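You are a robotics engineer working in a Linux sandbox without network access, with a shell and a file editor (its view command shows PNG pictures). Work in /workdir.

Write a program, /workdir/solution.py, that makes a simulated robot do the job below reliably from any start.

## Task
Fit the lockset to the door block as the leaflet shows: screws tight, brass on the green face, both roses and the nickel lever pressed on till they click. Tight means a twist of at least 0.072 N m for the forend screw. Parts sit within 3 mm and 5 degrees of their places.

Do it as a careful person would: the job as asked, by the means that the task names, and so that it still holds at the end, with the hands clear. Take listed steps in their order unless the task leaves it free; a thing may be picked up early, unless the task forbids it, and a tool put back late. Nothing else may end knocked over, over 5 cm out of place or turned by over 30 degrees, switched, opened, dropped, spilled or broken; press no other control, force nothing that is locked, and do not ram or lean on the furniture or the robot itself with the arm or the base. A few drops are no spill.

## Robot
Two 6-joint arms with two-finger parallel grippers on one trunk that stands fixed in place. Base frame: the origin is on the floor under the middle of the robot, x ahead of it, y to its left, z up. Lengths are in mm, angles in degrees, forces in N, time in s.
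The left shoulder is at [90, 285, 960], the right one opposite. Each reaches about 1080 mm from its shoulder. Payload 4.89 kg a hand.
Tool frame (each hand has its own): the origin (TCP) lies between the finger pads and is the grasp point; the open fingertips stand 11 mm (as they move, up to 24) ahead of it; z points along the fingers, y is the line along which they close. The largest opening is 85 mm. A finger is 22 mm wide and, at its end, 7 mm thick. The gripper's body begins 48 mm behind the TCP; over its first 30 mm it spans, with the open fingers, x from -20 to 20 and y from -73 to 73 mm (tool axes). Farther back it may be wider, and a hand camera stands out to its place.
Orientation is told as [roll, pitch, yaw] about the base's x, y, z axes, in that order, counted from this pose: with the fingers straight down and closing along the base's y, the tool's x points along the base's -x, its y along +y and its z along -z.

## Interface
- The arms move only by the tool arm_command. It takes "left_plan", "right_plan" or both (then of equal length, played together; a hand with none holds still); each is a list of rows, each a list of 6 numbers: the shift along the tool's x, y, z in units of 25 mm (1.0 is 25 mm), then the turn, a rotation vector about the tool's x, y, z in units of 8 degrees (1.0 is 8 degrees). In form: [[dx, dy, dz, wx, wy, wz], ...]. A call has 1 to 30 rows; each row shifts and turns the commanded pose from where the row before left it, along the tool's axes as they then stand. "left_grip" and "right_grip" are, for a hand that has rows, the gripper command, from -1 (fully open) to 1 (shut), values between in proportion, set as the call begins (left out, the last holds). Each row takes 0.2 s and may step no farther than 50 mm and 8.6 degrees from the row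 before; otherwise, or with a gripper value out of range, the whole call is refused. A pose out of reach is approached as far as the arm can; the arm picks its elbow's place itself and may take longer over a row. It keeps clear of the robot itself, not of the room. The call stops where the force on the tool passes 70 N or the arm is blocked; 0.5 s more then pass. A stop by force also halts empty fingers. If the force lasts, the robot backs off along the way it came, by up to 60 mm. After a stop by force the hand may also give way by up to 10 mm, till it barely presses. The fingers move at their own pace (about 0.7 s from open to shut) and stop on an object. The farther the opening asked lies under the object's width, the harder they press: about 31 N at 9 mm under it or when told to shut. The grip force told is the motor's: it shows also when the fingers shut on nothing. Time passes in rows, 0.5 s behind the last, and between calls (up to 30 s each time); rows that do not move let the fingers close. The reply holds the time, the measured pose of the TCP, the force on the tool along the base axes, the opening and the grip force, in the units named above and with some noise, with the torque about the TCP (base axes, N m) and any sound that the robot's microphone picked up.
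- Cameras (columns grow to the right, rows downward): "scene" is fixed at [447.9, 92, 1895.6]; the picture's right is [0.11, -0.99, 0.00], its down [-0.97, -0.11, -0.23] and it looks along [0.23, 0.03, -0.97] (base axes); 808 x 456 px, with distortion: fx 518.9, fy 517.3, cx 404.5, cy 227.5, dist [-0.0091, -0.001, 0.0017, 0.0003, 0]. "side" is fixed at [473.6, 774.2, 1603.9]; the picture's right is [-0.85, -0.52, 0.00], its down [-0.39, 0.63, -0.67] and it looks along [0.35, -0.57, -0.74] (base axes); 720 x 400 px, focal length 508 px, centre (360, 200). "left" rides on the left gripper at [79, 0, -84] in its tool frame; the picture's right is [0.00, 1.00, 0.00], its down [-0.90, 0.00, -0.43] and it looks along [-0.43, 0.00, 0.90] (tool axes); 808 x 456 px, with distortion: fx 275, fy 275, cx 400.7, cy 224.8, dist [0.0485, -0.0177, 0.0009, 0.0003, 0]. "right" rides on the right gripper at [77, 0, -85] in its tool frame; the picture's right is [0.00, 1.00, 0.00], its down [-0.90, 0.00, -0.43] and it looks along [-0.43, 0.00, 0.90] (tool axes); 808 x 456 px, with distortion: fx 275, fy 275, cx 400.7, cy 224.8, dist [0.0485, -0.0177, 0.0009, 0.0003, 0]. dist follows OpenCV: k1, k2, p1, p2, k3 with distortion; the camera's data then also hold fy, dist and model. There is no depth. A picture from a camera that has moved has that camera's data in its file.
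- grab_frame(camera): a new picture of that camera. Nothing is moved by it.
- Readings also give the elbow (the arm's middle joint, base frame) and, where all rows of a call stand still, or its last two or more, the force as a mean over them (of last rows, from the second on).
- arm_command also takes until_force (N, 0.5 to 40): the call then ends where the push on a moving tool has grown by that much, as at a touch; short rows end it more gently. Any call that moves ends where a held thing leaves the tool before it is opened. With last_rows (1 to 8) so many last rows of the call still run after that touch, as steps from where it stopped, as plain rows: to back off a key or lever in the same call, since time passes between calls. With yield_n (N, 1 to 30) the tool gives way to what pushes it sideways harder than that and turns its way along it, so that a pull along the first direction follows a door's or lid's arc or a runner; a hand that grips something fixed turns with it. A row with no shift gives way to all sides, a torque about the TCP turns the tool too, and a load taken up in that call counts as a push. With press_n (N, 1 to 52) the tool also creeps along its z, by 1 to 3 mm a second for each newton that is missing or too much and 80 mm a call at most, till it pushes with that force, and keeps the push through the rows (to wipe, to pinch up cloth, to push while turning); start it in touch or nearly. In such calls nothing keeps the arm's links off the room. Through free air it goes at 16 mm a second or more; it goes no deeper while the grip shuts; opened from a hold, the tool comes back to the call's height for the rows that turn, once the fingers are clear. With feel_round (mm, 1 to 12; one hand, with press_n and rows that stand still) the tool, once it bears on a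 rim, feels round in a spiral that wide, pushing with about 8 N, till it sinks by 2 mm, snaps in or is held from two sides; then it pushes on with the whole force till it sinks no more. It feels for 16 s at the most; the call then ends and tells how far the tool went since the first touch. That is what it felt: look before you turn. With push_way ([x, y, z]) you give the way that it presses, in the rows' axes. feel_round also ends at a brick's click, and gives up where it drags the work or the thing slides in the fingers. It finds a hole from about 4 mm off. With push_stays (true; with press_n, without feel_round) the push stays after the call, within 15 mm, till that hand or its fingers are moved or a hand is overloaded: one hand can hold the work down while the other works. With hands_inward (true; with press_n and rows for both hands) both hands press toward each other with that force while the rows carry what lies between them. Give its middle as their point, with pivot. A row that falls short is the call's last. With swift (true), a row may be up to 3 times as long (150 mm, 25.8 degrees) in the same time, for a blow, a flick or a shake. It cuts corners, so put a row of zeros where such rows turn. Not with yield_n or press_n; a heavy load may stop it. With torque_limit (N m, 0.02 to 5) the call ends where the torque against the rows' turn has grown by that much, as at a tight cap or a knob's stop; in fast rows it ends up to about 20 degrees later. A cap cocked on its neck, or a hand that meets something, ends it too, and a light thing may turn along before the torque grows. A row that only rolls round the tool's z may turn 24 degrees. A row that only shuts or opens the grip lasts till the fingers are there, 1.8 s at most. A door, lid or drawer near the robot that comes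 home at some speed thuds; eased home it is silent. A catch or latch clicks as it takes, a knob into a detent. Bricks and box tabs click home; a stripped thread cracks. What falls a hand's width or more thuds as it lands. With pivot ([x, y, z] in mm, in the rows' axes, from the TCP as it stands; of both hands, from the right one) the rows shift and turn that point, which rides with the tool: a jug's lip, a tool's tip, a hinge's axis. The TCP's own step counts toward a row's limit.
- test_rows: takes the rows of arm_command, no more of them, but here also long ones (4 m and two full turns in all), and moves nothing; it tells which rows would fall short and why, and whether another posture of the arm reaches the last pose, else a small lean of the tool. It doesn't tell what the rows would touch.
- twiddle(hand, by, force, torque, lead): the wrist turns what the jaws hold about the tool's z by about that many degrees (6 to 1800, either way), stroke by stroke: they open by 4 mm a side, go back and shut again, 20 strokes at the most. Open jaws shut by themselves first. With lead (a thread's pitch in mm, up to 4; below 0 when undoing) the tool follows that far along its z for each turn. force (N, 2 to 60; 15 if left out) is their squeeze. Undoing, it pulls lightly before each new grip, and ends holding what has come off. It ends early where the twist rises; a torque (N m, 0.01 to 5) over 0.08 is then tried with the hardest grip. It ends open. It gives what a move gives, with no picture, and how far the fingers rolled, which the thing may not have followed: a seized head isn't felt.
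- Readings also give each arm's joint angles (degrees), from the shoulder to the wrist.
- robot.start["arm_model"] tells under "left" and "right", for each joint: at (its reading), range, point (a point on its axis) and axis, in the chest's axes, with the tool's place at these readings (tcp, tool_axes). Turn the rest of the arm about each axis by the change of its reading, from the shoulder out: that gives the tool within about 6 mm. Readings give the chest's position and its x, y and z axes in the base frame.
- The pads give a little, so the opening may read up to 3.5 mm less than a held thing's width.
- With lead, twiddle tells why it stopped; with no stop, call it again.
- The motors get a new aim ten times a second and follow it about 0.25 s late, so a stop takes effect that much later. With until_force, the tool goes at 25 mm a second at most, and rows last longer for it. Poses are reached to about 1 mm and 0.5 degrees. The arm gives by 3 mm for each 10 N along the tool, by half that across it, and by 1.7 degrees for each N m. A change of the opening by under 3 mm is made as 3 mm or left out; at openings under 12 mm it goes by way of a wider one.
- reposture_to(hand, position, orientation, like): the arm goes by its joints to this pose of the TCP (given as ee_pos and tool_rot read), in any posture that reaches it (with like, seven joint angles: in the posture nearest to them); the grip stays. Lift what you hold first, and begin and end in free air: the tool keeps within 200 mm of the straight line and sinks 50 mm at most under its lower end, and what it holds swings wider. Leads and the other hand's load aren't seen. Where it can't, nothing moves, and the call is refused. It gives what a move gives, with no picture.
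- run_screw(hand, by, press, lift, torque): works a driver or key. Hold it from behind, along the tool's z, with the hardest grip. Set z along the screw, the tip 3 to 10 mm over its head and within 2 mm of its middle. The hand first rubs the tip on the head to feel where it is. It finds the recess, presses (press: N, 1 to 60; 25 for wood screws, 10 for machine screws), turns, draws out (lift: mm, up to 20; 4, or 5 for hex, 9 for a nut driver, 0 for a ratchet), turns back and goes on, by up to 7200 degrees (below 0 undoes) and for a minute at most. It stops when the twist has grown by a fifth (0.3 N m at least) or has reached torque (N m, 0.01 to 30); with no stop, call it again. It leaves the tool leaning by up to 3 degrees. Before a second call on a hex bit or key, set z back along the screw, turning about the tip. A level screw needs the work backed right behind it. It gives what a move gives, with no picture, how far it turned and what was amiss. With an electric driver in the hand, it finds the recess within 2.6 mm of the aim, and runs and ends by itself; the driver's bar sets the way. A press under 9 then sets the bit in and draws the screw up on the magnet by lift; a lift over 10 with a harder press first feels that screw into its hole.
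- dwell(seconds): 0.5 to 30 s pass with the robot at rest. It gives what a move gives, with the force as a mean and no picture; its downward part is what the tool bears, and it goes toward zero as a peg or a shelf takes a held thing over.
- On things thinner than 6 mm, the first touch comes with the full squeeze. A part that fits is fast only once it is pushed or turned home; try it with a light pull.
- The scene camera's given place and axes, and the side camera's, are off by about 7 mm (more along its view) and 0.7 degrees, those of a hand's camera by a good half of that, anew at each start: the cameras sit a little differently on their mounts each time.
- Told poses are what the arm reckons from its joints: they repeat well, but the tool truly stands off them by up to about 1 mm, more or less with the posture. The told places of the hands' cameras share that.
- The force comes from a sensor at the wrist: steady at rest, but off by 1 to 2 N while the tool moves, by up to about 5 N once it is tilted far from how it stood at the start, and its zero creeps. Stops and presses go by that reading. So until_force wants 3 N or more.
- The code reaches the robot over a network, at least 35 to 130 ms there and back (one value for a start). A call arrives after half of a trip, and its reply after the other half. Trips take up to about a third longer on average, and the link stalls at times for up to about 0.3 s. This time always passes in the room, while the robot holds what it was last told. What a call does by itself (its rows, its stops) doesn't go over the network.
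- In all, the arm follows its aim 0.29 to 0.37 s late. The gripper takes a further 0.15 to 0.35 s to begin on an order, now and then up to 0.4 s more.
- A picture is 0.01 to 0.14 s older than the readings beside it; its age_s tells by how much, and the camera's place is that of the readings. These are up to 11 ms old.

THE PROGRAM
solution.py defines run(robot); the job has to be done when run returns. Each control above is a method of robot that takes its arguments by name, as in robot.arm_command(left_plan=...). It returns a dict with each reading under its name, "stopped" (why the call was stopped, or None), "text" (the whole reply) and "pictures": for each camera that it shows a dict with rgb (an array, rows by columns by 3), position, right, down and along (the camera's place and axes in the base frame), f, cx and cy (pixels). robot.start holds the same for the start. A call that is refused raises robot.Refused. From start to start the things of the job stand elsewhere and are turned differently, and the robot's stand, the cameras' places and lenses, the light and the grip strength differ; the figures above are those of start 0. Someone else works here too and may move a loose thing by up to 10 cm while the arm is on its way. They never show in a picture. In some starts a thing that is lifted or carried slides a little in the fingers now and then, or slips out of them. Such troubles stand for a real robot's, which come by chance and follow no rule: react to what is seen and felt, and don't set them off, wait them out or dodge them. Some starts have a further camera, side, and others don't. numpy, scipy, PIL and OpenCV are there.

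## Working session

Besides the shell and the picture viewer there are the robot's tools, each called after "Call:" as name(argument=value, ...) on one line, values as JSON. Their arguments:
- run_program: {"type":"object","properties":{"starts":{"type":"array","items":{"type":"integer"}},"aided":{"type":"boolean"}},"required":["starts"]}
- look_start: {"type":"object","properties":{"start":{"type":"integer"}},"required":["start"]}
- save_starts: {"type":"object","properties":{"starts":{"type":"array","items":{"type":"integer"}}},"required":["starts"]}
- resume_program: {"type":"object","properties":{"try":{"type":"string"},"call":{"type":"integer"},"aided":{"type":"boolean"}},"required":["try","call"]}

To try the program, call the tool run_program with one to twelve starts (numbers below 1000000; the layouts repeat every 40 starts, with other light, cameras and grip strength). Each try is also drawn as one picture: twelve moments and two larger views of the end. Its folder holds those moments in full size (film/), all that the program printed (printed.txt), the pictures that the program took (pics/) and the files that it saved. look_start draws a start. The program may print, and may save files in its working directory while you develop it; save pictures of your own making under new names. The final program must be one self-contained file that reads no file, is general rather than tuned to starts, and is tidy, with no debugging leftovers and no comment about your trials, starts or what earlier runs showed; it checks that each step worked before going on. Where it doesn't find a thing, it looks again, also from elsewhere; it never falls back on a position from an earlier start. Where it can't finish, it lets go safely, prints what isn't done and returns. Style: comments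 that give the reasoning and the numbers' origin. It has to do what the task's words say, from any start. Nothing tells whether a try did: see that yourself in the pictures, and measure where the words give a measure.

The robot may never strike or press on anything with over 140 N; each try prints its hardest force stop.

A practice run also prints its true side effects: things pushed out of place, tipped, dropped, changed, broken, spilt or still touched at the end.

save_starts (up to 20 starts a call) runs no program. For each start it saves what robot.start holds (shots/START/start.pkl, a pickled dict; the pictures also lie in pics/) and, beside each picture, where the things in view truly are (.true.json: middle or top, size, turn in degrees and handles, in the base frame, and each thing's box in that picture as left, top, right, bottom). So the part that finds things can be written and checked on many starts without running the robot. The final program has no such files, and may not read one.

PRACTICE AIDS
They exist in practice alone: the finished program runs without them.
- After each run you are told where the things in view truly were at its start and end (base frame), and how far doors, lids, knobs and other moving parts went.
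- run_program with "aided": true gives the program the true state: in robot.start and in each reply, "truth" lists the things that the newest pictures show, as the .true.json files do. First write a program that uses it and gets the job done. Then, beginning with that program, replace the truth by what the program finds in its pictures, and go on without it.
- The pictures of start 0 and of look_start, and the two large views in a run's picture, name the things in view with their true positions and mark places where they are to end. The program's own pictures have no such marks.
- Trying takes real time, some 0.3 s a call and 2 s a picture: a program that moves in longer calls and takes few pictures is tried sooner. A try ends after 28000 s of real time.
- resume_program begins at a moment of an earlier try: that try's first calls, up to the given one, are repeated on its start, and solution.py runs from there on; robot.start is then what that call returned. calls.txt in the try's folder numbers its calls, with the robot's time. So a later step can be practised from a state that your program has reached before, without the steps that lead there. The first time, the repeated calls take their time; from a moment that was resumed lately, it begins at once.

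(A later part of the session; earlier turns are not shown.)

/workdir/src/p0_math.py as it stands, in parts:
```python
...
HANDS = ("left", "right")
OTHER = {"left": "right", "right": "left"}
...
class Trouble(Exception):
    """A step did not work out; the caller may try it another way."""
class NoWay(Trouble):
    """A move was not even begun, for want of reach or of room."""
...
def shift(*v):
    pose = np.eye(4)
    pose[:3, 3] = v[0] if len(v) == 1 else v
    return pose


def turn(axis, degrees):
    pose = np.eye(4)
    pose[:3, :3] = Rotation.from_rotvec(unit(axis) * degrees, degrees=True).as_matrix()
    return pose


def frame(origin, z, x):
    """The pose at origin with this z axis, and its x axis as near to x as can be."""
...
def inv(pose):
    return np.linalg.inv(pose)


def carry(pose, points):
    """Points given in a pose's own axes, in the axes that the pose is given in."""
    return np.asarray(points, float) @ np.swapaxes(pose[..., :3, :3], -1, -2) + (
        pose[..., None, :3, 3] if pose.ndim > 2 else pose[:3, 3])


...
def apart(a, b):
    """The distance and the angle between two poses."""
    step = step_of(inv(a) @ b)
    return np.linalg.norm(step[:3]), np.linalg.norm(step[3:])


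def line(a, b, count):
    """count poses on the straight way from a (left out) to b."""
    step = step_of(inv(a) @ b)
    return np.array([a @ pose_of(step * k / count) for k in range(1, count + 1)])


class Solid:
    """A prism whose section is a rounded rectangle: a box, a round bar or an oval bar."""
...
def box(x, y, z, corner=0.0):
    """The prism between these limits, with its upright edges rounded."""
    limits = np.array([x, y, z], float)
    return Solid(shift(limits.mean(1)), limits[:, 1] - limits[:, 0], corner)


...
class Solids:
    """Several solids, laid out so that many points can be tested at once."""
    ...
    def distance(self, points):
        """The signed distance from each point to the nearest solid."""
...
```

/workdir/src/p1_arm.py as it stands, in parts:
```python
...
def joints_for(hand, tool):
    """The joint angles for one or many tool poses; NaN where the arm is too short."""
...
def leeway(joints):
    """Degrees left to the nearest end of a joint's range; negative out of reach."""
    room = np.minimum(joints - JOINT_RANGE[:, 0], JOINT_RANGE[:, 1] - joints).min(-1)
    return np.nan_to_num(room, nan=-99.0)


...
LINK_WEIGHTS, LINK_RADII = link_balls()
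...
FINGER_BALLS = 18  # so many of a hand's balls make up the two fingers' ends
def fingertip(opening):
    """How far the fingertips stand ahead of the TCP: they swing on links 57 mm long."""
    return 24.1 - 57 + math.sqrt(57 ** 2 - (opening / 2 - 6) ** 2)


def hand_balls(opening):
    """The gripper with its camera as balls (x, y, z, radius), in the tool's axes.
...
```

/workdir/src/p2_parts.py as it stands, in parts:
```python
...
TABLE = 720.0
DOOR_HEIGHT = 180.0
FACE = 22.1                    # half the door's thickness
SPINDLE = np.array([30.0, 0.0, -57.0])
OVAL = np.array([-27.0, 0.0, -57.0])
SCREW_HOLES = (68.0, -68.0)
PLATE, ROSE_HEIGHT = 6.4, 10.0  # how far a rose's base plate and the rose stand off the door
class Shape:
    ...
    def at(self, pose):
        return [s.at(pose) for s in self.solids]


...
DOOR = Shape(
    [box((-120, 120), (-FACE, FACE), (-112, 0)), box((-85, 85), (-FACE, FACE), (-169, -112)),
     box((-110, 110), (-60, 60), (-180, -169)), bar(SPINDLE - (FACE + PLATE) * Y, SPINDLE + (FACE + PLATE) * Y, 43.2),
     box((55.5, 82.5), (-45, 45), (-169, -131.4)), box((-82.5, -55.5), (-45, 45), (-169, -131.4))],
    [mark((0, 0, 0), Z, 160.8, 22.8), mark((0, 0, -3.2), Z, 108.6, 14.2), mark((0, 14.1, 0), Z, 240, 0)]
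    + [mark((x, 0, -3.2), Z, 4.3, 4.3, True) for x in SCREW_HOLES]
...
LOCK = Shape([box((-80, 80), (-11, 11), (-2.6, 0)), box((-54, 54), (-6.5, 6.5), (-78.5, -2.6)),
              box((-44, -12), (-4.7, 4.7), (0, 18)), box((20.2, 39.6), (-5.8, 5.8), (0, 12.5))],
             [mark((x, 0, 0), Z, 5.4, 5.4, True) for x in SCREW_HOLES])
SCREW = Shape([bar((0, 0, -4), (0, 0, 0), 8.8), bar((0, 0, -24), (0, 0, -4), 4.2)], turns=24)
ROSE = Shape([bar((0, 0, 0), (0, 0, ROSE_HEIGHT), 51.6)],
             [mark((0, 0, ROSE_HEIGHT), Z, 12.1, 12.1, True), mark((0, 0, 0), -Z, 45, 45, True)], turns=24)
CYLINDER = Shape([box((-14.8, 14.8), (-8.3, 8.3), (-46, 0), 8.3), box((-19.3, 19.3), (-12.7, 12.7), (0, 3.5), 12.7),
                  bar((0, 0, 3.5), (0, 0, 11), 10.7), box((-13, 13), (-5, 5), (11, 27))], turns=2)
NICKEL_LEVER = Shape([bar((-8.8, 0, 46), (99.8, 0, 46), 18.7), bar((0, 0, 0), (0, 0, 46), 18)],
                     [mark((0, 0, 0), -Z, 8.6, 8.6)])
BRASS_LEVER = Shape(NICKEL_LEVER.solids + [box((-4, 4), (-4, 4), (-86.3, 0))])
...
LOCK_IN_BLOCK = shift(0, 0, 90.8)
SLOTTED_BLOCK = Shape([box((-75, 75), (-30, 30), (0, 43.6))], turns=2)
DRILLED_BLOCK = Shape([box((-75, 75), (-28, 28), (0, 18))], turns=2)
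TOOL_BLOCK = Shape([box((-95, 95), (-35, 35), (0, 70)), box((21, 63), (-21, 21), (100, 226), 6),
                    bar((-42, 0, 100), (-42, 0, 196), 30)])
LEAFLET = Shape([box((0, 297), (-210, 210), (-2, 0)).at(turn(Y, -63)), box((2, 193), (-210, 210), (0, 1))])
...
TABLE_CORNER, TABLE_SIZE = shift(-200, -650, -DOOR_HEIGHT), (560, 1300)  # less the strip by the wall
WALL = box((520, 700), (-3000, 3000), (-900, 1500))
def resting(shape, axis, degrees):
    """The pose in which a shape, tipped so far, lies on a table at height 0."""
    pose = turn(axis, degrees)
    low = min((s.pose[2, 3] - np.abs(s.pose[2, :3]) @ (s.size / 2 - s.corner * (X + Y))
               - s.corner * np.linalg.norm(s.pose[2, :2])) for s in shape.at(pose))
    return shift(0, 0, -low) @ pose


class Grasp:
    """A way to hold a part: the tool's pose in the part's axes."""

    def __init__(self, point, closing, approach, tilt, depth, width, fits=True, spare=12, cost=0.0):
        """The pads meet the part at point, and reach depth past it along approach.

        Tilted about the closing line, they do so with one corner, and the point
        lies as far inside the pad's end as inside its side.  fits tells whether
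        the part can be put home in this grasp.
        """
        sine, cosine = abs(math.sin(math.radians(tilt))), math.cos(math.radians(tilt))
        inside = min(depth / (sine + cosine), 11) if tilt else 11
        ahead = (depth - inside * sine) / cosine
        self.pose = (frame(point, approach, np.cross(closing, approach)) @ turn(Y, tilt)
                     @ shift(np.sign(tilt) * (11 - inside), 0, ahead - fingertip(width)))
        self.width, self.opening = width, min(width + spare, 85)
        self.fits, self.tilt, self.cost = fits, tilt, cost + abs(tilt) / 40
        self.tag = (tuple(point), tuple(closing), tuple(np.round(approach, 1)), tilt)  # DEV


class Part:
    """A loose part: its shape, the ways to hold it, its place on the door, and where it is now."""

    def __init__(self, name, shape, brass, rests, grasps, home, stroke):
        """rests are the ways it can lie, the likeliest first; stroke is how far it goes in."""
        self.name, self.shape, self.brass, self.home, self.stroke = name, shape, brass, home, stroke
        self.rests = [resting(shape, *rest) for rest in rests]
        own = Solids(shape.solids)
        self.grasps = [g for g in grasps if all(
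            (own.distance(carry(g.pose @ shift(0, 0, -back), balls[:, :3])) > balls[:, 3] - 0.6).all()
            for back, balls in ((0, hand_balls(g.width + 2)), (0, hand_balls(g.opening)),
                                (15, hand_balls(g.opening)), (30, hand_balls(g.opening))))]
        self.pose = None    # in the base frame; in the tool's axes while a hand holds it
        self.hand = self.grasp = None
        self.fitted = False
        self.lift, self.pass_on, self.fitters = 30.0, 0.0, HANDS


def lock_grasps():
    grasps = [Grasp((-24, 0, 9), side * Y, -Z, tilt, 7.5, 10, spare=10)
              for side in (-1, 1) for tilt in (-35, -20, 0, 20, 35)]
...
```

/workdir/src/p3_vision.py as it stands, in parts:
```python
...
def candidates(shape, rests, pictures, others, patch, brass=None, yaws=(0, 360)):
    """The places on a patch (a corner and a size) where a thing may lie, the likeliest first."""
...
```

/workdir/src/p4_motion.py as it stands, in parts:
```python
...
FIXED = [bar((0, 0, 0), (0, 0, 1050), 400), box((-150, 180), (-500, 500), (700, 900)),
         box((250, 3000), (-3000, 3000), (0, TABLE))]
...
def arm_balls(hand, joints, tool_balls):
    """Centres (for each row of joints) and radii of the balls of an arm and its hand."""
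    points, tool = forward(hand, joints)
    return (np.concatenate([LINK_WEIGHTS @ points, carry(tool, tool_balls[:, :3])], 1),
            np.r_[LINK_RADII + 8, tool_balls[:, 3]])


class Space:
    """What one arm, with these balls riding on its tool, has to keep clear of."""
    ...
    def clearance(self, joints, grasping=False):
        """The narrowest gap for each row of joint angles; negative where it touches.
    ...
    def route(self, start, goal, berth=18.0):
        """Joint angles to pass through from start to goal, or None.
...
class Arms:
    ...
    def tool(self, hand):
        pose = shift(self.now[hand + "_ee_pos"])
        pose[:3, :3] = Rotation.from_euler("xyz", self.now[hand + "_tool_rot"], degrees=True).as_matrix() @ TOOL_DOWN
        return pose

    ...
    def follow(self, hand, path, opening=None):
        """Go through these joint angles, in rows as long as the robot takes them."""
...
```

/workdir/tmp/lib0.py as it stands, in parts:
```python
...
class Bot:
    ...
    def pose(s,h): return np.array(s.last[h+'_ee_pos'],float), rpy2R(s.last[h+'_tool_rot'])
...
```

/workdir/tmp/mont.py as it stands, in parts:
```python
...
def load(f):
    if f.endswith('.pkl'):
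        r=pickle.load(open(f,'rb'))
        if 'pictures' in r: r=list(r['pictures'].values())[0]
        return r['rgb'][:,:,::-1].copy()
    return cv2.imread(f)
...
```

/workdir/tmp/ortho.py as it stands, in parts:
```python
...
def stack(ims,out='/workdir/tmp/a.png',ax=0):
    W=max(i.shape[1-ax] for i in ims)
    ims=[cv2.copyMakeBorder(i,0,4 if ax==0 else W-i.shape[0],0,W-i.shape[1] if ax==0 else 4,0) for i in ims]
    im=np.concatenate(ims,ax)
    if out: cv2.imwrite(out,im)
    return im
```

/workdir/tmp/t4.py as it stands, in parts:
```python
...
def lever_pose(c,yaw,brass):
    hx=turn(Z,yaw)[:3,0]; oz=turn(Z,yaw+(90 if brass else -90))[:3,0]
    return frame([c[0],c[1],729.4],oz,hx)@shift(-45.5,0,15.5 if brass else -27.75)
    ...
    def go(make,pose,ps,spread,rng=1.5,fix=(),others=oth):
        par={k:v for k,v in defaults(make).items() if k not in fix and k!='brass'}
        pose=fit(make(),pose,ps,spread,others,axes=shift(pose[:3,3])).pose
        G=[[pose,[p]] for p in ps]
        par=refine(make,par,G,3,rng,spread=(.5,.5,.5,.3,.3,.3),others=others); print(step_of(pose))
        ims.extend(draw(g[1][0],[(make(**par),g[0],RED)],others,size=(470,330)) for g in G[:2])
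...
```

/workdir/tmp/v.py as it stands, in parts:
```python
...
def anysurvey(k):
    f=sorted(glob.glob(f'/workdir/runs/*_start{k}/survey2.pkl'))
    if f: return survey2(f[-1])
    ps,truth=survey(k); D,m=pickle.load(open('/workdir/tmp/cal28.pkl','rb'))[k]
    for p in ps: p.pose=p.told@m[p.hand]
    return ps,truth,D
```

```bash
cd /workdir
python - <<'E'
s=open('src/p2_parts.py').read()
a=s.index("class Grasp:")
s=s[:a]+'''class Grasp:
    """A way to hold a part: the tool's pose in the part's axes, and the part's width there."""

    def __init__(self, pose, width, fits=True, spare=12, cost=0.0):
        """fits tells whether the part can be put home so; spare is how much wider the fingers open."""
        self.pose, self.width, self.opening = pose, width, min(width + spare, 85)
        self.fits, self.cost = fits, cost


def pinch(point, closing, approach, tilt, depth, width, **more):
    """The grasp in which the pads meet a part at point, and reach depth past it along approach.

    Tilted about the closing line, they do so with one corner, and the point lies
    as far inside the pad's end as inside its side.
    """
    sine, cosine = abs(math.sin(math.radians(tilt))), math.cos(math.radians(tilt))
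    inside = min(depth / (sine + cosine), 11) if tilt else 11
    ahead = (depth - inside * sine) / cosine
    return Grasp(frame(point, approach, np.cross(closing, approach)) @ turn(Y, tilt)
                 @ shift(np.sign(tilt) * (11 - inside), 0, ahead - fingertip(width)), width, cost=abs(tilt) / 40, **more)


class Part:
    """A loose thing: its shape, the ways to hold it, its place on the door, and where it is now."""

    def __init__(self, name, shape, brass, rests, grasps=(), home=None, stroke=0.0):
        """rests are the ways it can lie, the likeliest first; stroke is how far it goes in.

        brass tells its colour where that is needed to know it, and is None elsewhere.
        """
        self.name, self.shape, self.brass, self.rests = name, shape, brass, rests
        self.home, self.stroke = home, stroke
        own = Solids(shape.solids)
        self.grasps = [g for g in grasps if all(
            (own.distance(carry(g.pose @ shift(0, 0, -back), balls[:, :3])) > balls[:, 3] - 0.6).all()
            for back, balls in ((0, hand_balls(g.width + 2)), (0, hand_balls(g.opening)),
                                (15, hand_balls(g.opening)), (30, hand_balls(g.opening))))]
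        self.pose = None              # where it lies or sits, in the base frame, if that is known
        self.hand = self.grasp = None  # while it is held
        self.fitted = self.done = False
        self.fitters = HANDS


def lock_grasps():
    grasps = [pinch((-24, 0, 9), side * Y, -Z, tilt, 7.5, 10, spare=10)
              for side in (-1, 1) for tilt in (-35, -20, 0, 20, 35)]
    # Lying flat, it can only be taken across its whole height, between the two bolts.
    grasps += [pinch((4, 0, -39.2), a * Z, b * Y, tilt, 5, 78.5, fits=False)
               for a, b in itertools.product((-1, 1), repeat=2) for tilt in (-40, -20, 0, 20, 40)]
    return grasps


def screw_grasps():
    # Across the head, which lies near the pads' edge so that most of the shank stands free.
    grasps = [Grasp(frame((0, 0, -2), -X, side * Z) @ turn(Y, side * lean)
                    @ shift(side * aside, 0, depth - fingertip(8.8)), 8.8, spare=8, cost=(side < 0) + abs(lean) / 20)
              for side in (1, -1) for lean, aside, depth in ((-6.5, 6, 3.3), (-14, 3, 1.5), (5, 6, 2.4))]
    # End to end it can only be carried to a better place.
    return grasps + [pinch((0, 0, -12), Z, -X, tilt, 1.6, 24, spare=8, fits=False) for tilt in (-30, 0, 30)]


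def lever_grasps():
    # Flat on the corner, the pads square the lever up and push right behind its neck.
    grasps = [pinch((0, 0, 40), side * Y, turn(Y, angle)[:3, 0], 0, 14, 18.7, spare=16)
              for side in (-1, 1) for angle in (0, 20, 40, 60, 80)]
    for a, b in itertools.product((-1, 1), repeat=2):
        grasps += [pinch((0, 0, 22), a * X, b * Y, tilt, 8, 18, fits=False) for tilt in (-30, 0, 30)]
        grasps += [pinch((along, 0, 46), a * closing, b * approach, tilt, 8, 18.7, fits=False)
                   for along in (40, 65) for closing, approach in ((Z, Y), (Y, Z))
                   for tilt in (-45, -25, 0, 25, 45)]
    return grasps


def make_parts():
    """The parts, in the order in which the leaflet fits them."""
    def on_face(place, side, height, x):
        return frame(place + side * (FACE + height) * Y, side * Y, x)

    def rose(name, side):
        # The fingertips stay 3.5 mm off the rose's back, or they meet the door before it snaps.
        grasps = [pinch((0, 0, 7), Y, -Z, tilt, 3.5, 51.6) for tilt in (-50, -35, -20, 0, 20, 35, 50)]
        grasps += [pinch((0, 0, 5), X, Z, tilt, 3.5, 51.6, fits=False) for tilt in (-40, -20, 0, 20, 40)]
        return Part(name, ROSE, side > 0, [resting(ROSE, X, 0), resting(ROSE, X, 180)], grasps,
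                    on_face(SPINDLE, side, 0, Z), 11)

    def lever(name, side, shape, stroke):
        return Part(name, shape, side > 0, [resting(shape, X, -90), resting(shape, X, 90)], lever_grasps(),
                    on_face(SPINDLE, side, ROSE_HEIGHT, -Z), stroke)

    knob = [pinch((0, 0, 22), X, -Z, tilt, 11, 27) for tilt in (-55, -40, -20, 0, 20, 40, 55)]
    body = [pinch((0, 0, -24), X, side * Y, tilt, 7, 29.6, fits=False) for side in (-1, 1) for tilt in (-40, -20, 0, 20)]
    # A screw slides in freely until its head's top is 9.5 mm over the door; the rest is thread.
    return [
        Part("mortise lock", LOCK, None, [LOCK_IN_BLOCK] + [resting(LOCK, X, tip) for tip in (86.6, -86.6, 0)],
             lock_grasps(), shift(0, 0, -0.5), 83),
        *[Part(name + " forend screw", SCREW, True, [resting(SCREW, Y, -83.5)], screw_grasps(), shift(x, 0, 9.5), 17)
          for name, x in zip(("far", "near"), SCREW_HOLES)],
        rose("nickel rose", -1),
        Part("thumbturn cylinder", CYLINDER, None, [resting(CYLINDER, X, 0), resting(CYLINDER, X, 84.5)],
             knob + body, on_face(OVAL, -1, 0, X), 50),
        rose("brass rose", 1),
        lever("brass lever", 1, BRASS_LEVER, 91),
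        lever("nickel lever", -1, NICKEL_LEVER, 27)]


def make_furniture():
    """What else is on the table, the tallest first."""
    across = [pinch((x, 0, 34), Y, -Z, tilt, 12, 60) for x in (-55, -28, 0, 28, 55) for tilt in (-35, -15, 0, 15, 35)]
    return [Part("leaflet", LEAFLET, None, [np.eye(4)]), Part("tool block", TOOL_BLOCK, None, [np.eye(4)]),
            Part("slotted block", SLOTTED_BLOCK, None, [np.eye(4)], across),
            Part("drilled block", DRILLED_BLOCK, None, [np.eye(4)])]
'''
open('src/p2_parts.py','w').write(s)
E
cat > src/p5_plan.py <<'E'


# ---------------------------------------------------------------------------
# Choosing hands and grasps.  A pose's "ease" is the smaller of the degrees left
# to a joint's end and a like figure for the gap to the nearest obstacle.
# ---------------------------------------------------------------------------

EASY = 22.0       # more ease than this is no better
NO_WAY = -99.0
BACK = 40.0       # how far behind a grasp the straight approach begins
LIFT = 45.0       # how far a part is lifted straight up: the lock stands 32 mm deep in its block
AHEAD = 10.0      # how far before its stroke a part is brought to the door
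PARKED = {hand: frame((430, side * 520, 1090), -Z, -X) for hand, side in zip(HANDS, (1, -1))}


def poses_at(places, turns):
    poses = np.tile(np.eye(4), (len(places), 1, 1))
    poses[:, :3, :3], poses[:, :3, 3] = turns.as_matrix(), places
    return poses


def yawed(degrees):
    return Rotation.from_rotvec(np.outer(degrees, Z), degrees=True)


def gaps(shape, poses, solids):
    """How far a shape keeps from these solids at each of these poses."""
    balls = shape.balls[::1 + len(shape.balls) // 60]
    return (Solids(solids).distance(carry(poses, balls[:, :3])) - balls[:, 3]).min(-1)


class Cell(Arms):
    """The arms among the things on the table."""

    def __init__(self, robot):
        super().__init__(robot)
        self.parts, self.furniture = make_parts(), make_furniture()
        self.door = None
        self.backing = None       # the hand that is pressing on something, and must stay
        self.unknown = 275.0      # how high the things stand that have not been found yet
        self.rng = np.random.default_rng(1)

    def held(self, hand):
        return next((part for part in self.parts + self.furniture if part.hand == hand), None)

    def busy(self, hand):
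        return hand == self.backing or self.held(hand) is not None

    def where(self, part):
        return self.tool(part.hand) @ inv(part.grasp.pose) if part.hand else part.pose

    def things(self, but=None):
        """The solids of the door and of all that is known to be on the table or in a hand."""
        solids = [] if but is DOOR else DOOR.at(self.door @ shift(0, 0, -1))  # the forend lies sunk in it
        for part in self.parts + self.furniture:
            if part is not but and self.where(part) is not None and not (but is DOOR and part.fitted):
                solids += part.shape.at(self.where(part))
        return solids

    def solids(self, but=None):
        """Everything that stands still.  What is not fast to the door counts 1.5 mm larger all round."""
        solids = list(FIXED)
        if self.unknown:
            solids.append(box((450, 1600), (-1200, 1200), (TABLE, TABLE + self.unknown)))
        if self.door is not None:
            solids += DOOR.at(self.door) + [WALL.at(self.door)]
        for part in self.parts + self.furniture:
            if part is not but and part.pose is not None:
                more = 0 if part.fitted else 1.5
                solids += [Solid(s.pose, s.size + 2 * more, s.corner + more) for s in part.shape.at(part.pose)]
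        return solids

    def riding(self, hand, opening=None):
        """The balls of a hand and of what it holds, in the tool's axes."""
        balls, part = hand_balls(self.opening(hand) if opening is None else opening), self.held(hand)
        if part:
            own = part.shape.balls
            balls = np.r_[balls, np.c_[carry(inv(part.grasp.pose), own[:, :3]), own[:, 3]]]
        return balls

    def bulk(self, hand, tool=None):
        """The balls of a whole arm, in the base frame: as it stands, or with its tool at this pose."""
        centres, radii = arm_balls(hand, self.joints(hand) if tool is None else joints_for(hand, tool), self.riding(hand))
        return np.c_[centres[0], radii]

    def move(self, hand, tool, opening=None):
        """Take a hand to a pose by a free way; the other one makes room if it can and must."""
        goal, other = joints_for(hand, tool), OTHER[hand]
        if leeway(goal) < -2:
            raise NoWay(f"a pose is out of the {hand} arm's reach")
        balls = self.riding(hand)
        if opening is not None:
            balls = np.r_[balls, hand_balls(opening)[:FINGER_BALLS + 12]]
        while True:
            space = Space(hand, balls, self.solids(), self.bulk(other))
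            path = space.route(self.joints(hand), goal) if space.clearance(goal)[0] > -4 else None
            if path is not None:
                break
            if self.busy(other) or self.parked(other) or tool is PARKED[hand]:
                raise NoWay(f"there is no free way for the {hand} hand")
            self.move(other, PARKED[other])
        stopped = self.follow(hand, path, opening)
        if stopped:
            raise Trouble(f"the {hand} hand was stopped on its way: {stopped}")

    def parked(self, hand):
        return apart(self.tool(hand), PARKED[hand])[0] < 30

    def park(self, hand):
        """Take a hand out of the way, if it is free to go."""
        if not self.parked(hand) and not self.busy(hand):
            self.move(hand, PARKED[hand])

    def ease(self, hand, ways, opening, solids, other=None):
        """The ease of each of many ways; a way is a row of tool poses that are passed in turn."""
        joints = joints_for(hand, ways)
        ease = np.minimum(leeway(joints).min(1), EASY)
        ease[np.nan_to_num(np.abs(np.diff(joints, axis=1))).max((1, 2), initial=0) > 40] = NO_WAY
        space = Space(hand, hand_balls(opening), solids, other) if ease.max() > 0 else None
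        for k in range(ways.shape[1]):
            left = np.flatnonzero(ease > 0)
            if len(left):
                gap = space.clearance(joints[left, k], grasping=True)
                ease[left] = np.minimum(ease[left], np.where(gap > 0, 4 + 2 * gap, NO_WAY))
        return np.where(ease > 0, ease, NO_WAY)

    def pick_ease(self, hand, grasp, poses, solids):
        """The ease of taking a part in this grasp from each of these poses."""
        tools = poses @ grasp.pose
        ways = np.stack([tools @ shift(0, 0, -BACK), tools @ shift(0, 0, -BACK / 2), tools, shift(0, 0, LIFT) @ tools], 1)
        return self.ease(hand, ways, grasp.opening, solids)

    def homes(self, part):
        return self.door @ part.home @ part.shape.twins

    def fit_ease(self, hand, part, grasp, solids):
        """The ease of putting a held part home, for each of its twin poses there."""
        homes = self.homes(part)
        ways = np.stack([homes @ shift(0, 0, out) @ grasp.pose for out in (part.stroke + AHEAD, part.stroke / 2, 0.5)]
                        + [homes @ grasp.pose @ shift(0, 0, -BACK)], 1)
        return self.ease(hand, ways, grasp.opening, solids)

    def meeting(self, part, hands, grasps, solids):
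        """The best pose at which a part may pass from a giver to a taker, with its ease.

        It is sought low over the table and well inside its edge, in case the part should fall.
        """
        places = np.random.default_rng(1).uniform((-150, -450, -120), (150, 450, 170), (4000, 3))
        poses = self.door @ poses_at(places, Rotation.random(len(places), random_state=1)) @ shift(-part.shape.middle)
        risk = 0.03 * (places[:, 2] + 120) + 0.06 * np.maximum(-70 - places[:, 0], 0)
        ways = [np.stack([poses @ g.pose, poses @ g.pose @ shift(0, 0, -BACK)], 1) for g in grasps]
        ease = np.minimum(np.min([leeway(joints_for(hand, way)).min(1) for hand, way in zip(hands, ways)], 0), EASY)
        best = [k for k in np.argsort(risk - ease)[:100] if ease[k] > 0]
        if not best:
            return NO_WAY, None
        ease = np.min([self.ease(hand, way[best], g.opening, solids) for hand, way, g in zip(hands, ways, grasps)], 0)
        ease[gaps(part.shape, poses[best], solids) < 30] = NO_WAY
        for k, its_ease in sorted(zip(best, ease), key=lambda pair: risk[pair[0]] - pair[1])[:8]:
            bulks = [arm_balls(hand, joints_for(hand, way[k]), hand_balls(g.opening)) for hand, way, g in zip(hands, ways, grasps)]
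            links = len(LINK_RADII)
            between = min((cdist(a[0][0, :links], b[0][back]) - a[1][:links, None] - b[1]).min()
                          for a, b in (bulks, bulks[::-1]) for back in (0, 1))
            if its_ease > 0 and between > 8:
                return its_ease - risk[k] / 2, poses[k]
        return NO_WAY, None

    @staticmethod
    @functools.cache
    def agree(a, b):
        """Whether two hands can hold a part in these grasps at once, and come and go."""
        for me, it in ((a, b), (b, a)):
            still, moving = hand_balls(it.width), hand_balls(me.opening)
            for back in (0, BACK / 2, BACK):
                between = cdist(carry(me.pose @ shift(0, 0, -back), moving[:, :3]), carry(it.pose, still[:, :3]))
                if (between - moving[:, 3:] - still[:, 3]).min() < 3:
                    return False
        return True

    def picks(self, part, pose, solids):
        """For each hand and grasp that can take a part lying at pose: the ease, and the best twin of that pose."""
        picks, poses = {}, pose @ part.shape.twins
        for hand, grasp in itertools.product(HANDS, part.grasps):
            ease = self.pick_ease(hand, grasp, poses, solids)
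            if ease.max() > 0:
                picks[hand, grasp] = ease.max(), poses[ease.argmax()]
        return picks

    def chain(self, part, pose=None):
        """The best row of (hand, grasp, pose) steps that ends in a grasp fit to put the part home.

        The first step takes it from where it lies, or would lie at pose, or else tells how
        it is held; each further one is a handover.  Returns the chain's worth, and the chain.
        """
        solids, grasps = self.solids(but=part), list(part.grasps)
        if part.hand and pose is None:
            first = {(part.hand, part.grasp): (EASY, self.where(part))}
            grasps.append(part.grasp)
        else:
            first = self.picks(part, part.pose if pose is None else pose, solids)
        last = {(hand, grasp): self.fit_ease(hand, part, grasp, solids).max()
                for hand in part.fitters for grasp in grasps if grasp.fits}
        last = {step: ease for step, ease in last.items() if ease > 0}

        # Each handover is a chance to drop the part, and costs about half of all the ease there is.
        chains = [((a,), min(first[a][0], last[a])) for a in first if a in last]
        if max([ease for _, ease in chains], default=0) < EASY / 2 and part.shape is not SCREW:
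            for a, c in itertools.product(first, last):
                ease = min(first[a][0], last[c])
                if c[1] is part.grasp:
                    continue
                if a[0] != c[0]:
                    chains += [((a, c), ease)] * self.agree(a[1], c[1])
                else:
                    chains += [((a, (OTHER[a[0]], b), c), ease) for b in part.grasps
                               if self.agree(a[1], b) and self.agree(b, c[1])]

        def worth(steps, ease):
            return ease - 10 * (len(steps) - 1) - sum(grasp.cost for _, grasp in steps)

        best, met = (-math.inf, None), {}
        for steps, ease in sorted(chains, key=lambda chain: -worth(*chain)):
            if worth(steps, ease) <= best[0] + 2 or (len(met) > 25 and best[1]) or len(met) > 150:
                break
            poses = [first[steps[0]][1]]
            for a, b in zip(steps, steps[1:]):
                if ease > 0 and (a, b) not in met:
                    met[a, b] = self.meeting(part, (a[0], b[0]), (a[1], b[1]), solids)
                if ease > 0:
                    ease = min(ease, met[a, b][0])
                    poses.append(met[a, b][1])
            if ease > 0 and worth(steps, ease) > best[0]:
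                best = worth(steps, ease), [(*step, pose) for step, pose in zip(steps, poses)]
        return best

    def places(self, part):
        """Free poses on the table at which a held part can be laid down, the easiest first."""
        count, solids = 1500, self.solids(but=part)
        spots = self.rng.uniform((-130, -420, -DOOR_HEIGHT), (150, 420, -DOOR_HEIGHT), (count, 3))
        rests = np.array([rest for rest in part.rests if rest is not LOCK_IN_BLOCK])
        poses = (self.door @ poses_at(spots, yawed(self.rng.uniform(0, 360, count))) @ self.rng.choice(rests, count)
                 @ self.rng.choice(part.shape.twins, count))
        room = gaps(part.shape, poses, self.things(but=part))
        poses, room = poses[room > 30], room[room > 30]
        ease = self.pick_ease(part.hand, part.grasp, poses, solids)
        return [poses[k] for k in np.argsort(-ease - np.minimum(room, 100) / 10) if ease[k] > 0]

    def presses(self, part, hand, other=None):
        """The easiest way for a hand to press a fitted part toward the door with its fingertips.

        Returns the ease, the tool's pose as it touches, and the fingers' opening.
        """
        if part.shape is ROSE:
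            height, opening, rolls = ROSE_HEIGHT, 22, np.arange(0, 360, 15)   # on both sides of the hole
        elif part.shape is LOCK:
            height, opening, rolls = 0, 0, (0, 180)                           # between the bolts
        else:
            height, opening, rolls = 55.4, 0, (0, 20, 40, 140, 160, 180, 200, 220, 320, 340)  # across the handle
        grasps = [pinch((0, 0, height), turn(Z, roll)[:3, 1], -Z, tilt, 0, opening)
                  for roll in rolls for tilt in (-70, -58, -45, -30, -15, 0, 15, 30, 45, 58, 70)]
        touches = self.door @ part.home @ np.array([grasp.pose for grasp in grasps])
        out = (self.door @ part.home)[:3, 2]
        ways = np.stack([shift(out * distance) @ touches for distance in (2, 20, 38)], 1)
        ease = self.ease(hand, ways, opening, self.solids(but=part), other)
        best = (ease - [2 * grasp.cost for grasp in grasps]).argmax()
        return ease[best], touches[best], opening

    def shove(self, part, goals, cost):
        """The best way to slide a thing over the table to one of these poses: hand, tool pose and goal."""
        solids, things = self.solids(but=part), self.things(but=part)
        # It need not keep farther from the others than it is now.
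        least = min(gaps(part.shape, part.pose[None], things)[0] - 1.5, 6)
        free = [k for k in np.argsort(cost)[:400] if gaps(part.shape, line(part.pose, goals[k], 5), things).min() > least][:25]
        best = -math.inf, None
        for hand, grasp, twin in itertools.product(HANDS, part.grasps, part.shape.twins) if free else ():
            ease = self.pick_ease(hand, grasp, (part.pose @ twin)[None], solids)[0]
            if ease > 0:
                ease = np.minimum(ease, self.pick_ease(hand, grasp, goals[free] @ twin, solids))
                worth = np.where(ease > 0, np.minimum(ease, 14) - grasp.cost - cost[free], -np.inf)
                if worth.max() > best[0]:
                    best = worth.max(), (hand, grasp, twin, goals[free[worth.argmax()]])
        if best[1] is None:
            raise NoWay(f"the {part.name} cannot be slid")
        return best[1]

    def sweep(self, part):
        """The solids that a part passes through on its way home."""
        return [s for out in np.arange(0, part.stroke + AHEAD + 8, 8) for s in part.shape.at(self.door @ part.home @ shift(0, 0, out))]

    def near(self, pose, most):
        """Many poses on the table round this one, and how far off each is: a degree counts as a millimetre."""
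        count = 3000
        steps = self.rng.normal(0, most / 2.5, (count, 3)) * (X + Y) * self.rng.uniform(0, 1, (count, 1))
        yaws = self.rng.uniform(-20, 20, count) * self.rng.uniform(0, 1, count)
        return shift(pose[:3, 3]) @ poses_at(steps, yawed(yaws)) @ shift(-pose[:3, 3]) @ pose, np.linalg.norm(steps, axis=1) + np.abs(yaws)
E
cat > tmp/pl.py <<'E'
from v import *
import v
for f in ('p4_motion','p5_plan'): exec(compile(open(f'/workdir/src/{f}.py').read(),f'/workdir/src/{f}.py','exec'))
from t4 import lever_pose
LAY=pickle.load(open('layouts.pkl','rb'))
class R_:
    def __init__(s,k): s.start=pickle.load(open(f'/workdir/shots/{k}/start.pkl','rb'))
def setup(k):
    D,T=LAY[k]
    if k==22: D=shift(720,-20,900)
    b=Cell(R_(k)); b.door=D; b.unknown=0; at=lambda t,z,dy=0: shift(*t['centre'][:2],z)@turn(Z,t['yaw']+dy)
    P=b.parts; F=b.furniture
    P[0].pose=at(T['mortise lock'][0],810.8,90); F[2].pose=at(T['mortise lock'][0],720,90)
    for p,t in zip(P[1:3],T['forend screw']): p.pose=at(t,720,SY)@p.rests[0]@shift(0,0,12); p.pose[2,3]=720+p.rests[0][2,3]
    P[3].pose=at(T['nickel rose'][0],720); P[5].pose=at(T['brass rose'][0],720); P[4].pose=at(T['thumbturn cylinder'][0],766,90)
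    for p,br in ((P[6],1),(P[7],0)): t=T[p.name][0]; p.pose=lever_pose(t['centre'],t['yaw'],br)
    F[0].pose=at(T['leaflet'][0],720,90)@shift(-96,0,0) if 'leaflet' in T else D@shift(225,250,-180)
    t=T.get('electric cross screwdriver',[None])[0]
    if t: F[1].pose=at(t,720,180)@shift(-42,0,0)
    F[3].pose=at(T['drilled block'][0],720) if 'drilled block' in T else D@shift(-90,-180,-180)@turn(Z,90)
    return b
SY=0
if __name__=='__main__':
  for k in [int(a) for a in sys.argv[1:]]:
    b=setup(k); out=f'{k}:'; t0=time.time(); blk=b.furniture[2]
    for i,p in enumerate(b.parts):
        if i==6:
            old=blk.pose; goals,cost=b.near(old,200); ok=gaps(blk.shape,goals,b.sweep(p))>6
            if gaps(blk.shape,old[None],b.sweep(p))[0]<4:
                try: h,g,tw,goal=b.shove(blk,goals[ok],cost[ok]/5); out+=f' [blk {h[0]} {apart(old,goal)[0]:.0f},{apart(old,goal)[1]:.0f}]'; blk.pose=goal
                except NoWay: out+=' [blk NOWAY]'
        if i==7: p.fitters=('right',)
        w,ch=b.chain(p)
        out+=f" {i}"+(''.join(s[0][0] for s in ch)+f'{w:.0f}' if ch else f"NONE({len(b.picks(p,p.pose,b.solids(p)))})")
        p.pose=b.homes(p)[0]; p.fitted=True
        if i in (3,5): out+=f"p{max(b.presses(p,h)[0] for h in HANDS):.0f}"
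        if i==6 and apart(old,blk.pose)[0]>30:
            goals,cost=b.near(old,40)
            try: h,g,tw,goal=b.shove(blk,goals,cost/5); out+=f' [back {h[0]} {apart(old,goal)[0]:.0f}]'; blk.pose=goal
            except NoWay: out+=' [back NOWAY]'
    out+=f" P{b.presses(b.parts[6],'left')[0]:.0f},{b.presses(b.parts[7],'right')[0]:.0f}"
    print(out,f'{time.time()-t0:.0f}s',flush=True)
E
cd tmp; python - <<'E'
from v import *
# which way does a screw's truth yaw point?
from pl import setup
ps,truth,D=anysurvey(15); p=make_parts()[1]
for f in candidates(SCREW,p.rests,ps,DOOR.at(D),(D@TABLE_CORNER,TABLE_SIZE),True)[:3]: print(f.pose[:3,3],math.degrees(math.atan2(f.pose[1,2],f.pose[0,2])),f.pose[2,2])
print([(t['centre'],t['yaw']) for t in truth['forend screw']]); print(p.rests[0])
for g in p.grasps: T=p.rests[0]@g.pose; print(T[:3,2],T[:3,0],carry(T,[[11,0,fingertip(8.8)],[-11,0,fingertip(8.8)]]).ravel(),carry(inv(g.pose),[0,0,-2]))
E
```

```text
[815.   242.13 724.72] -65.86421325976012 0.1137666630240906
[613.64 188.64 725.19] 164.46195138647053 0.11352524267503862
[635.86 181.77 725.44] -19.087620893767244 0.1123155040026526
[([625.0, 185.0, 723.0], -81.0), ([810.0, 253.0, 723.0], 180.0)]
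[[ 0.11  0.   -0.99  0.  ]
 [ 0.    1.    0.    0.  ]
 [ 0.99  0.    0.11  4.82]
 [ 0.    0.    0.    1.  ]]
[-0.  0. -1.] [-1.  0.  0.] [-15.01   0.     1.3    6.99   0.     1.3 ] [-6.    0.   20.78]
[ 0.13  0.   -0.99] [-0.99  0.   -0.13] [-11.7    0.     1.28  10.11   0.     4.16] [-3.    0.   22.58]
[-0.2   0.   -0.98] [-0.98  0.    0.2 ] [-15.15   0.     5.64   6.41   0.     1.25] [-6.    0.   21.68]
[-0.  0. -1.] [ 1.  0. -0.] [  6.99   0.     1.3  -15.01   0.     1.3 ] [ 6.    0.   20.78]
[ 0.13  0.   -0.99] [0.99 0.   0.13] [ 10.11   0.     4.16 -11.7    0.     1.28] [ 3.    0.   22.58]
[-0.2   0.   -0.98] [ 0.98  0.   -0.2 ] [  6.41   0.     1.25 -15.15   0.     5.64] [ 6.    0.   21.68]
[-0.1   0.5  -0.86] [-0.06 -0.87 -0.5 ] [11.71 -0.28  1.62 12.96 18.77 12.55] [ 9.83 10.   22.61]
[-0.11  0.   -0.99] [ 0. -1.  0.] [ 11.71 -11.     1.58  11.71  11.     1.58] [ 0.   10.   22.18]
[-0.1  -0.5  -0.86] [ 0.06 -0.87  0.5 ] [ 12.96 -18.77  12.55  11.71   0.28   1.62] [-9.83 10.   22.61]
```

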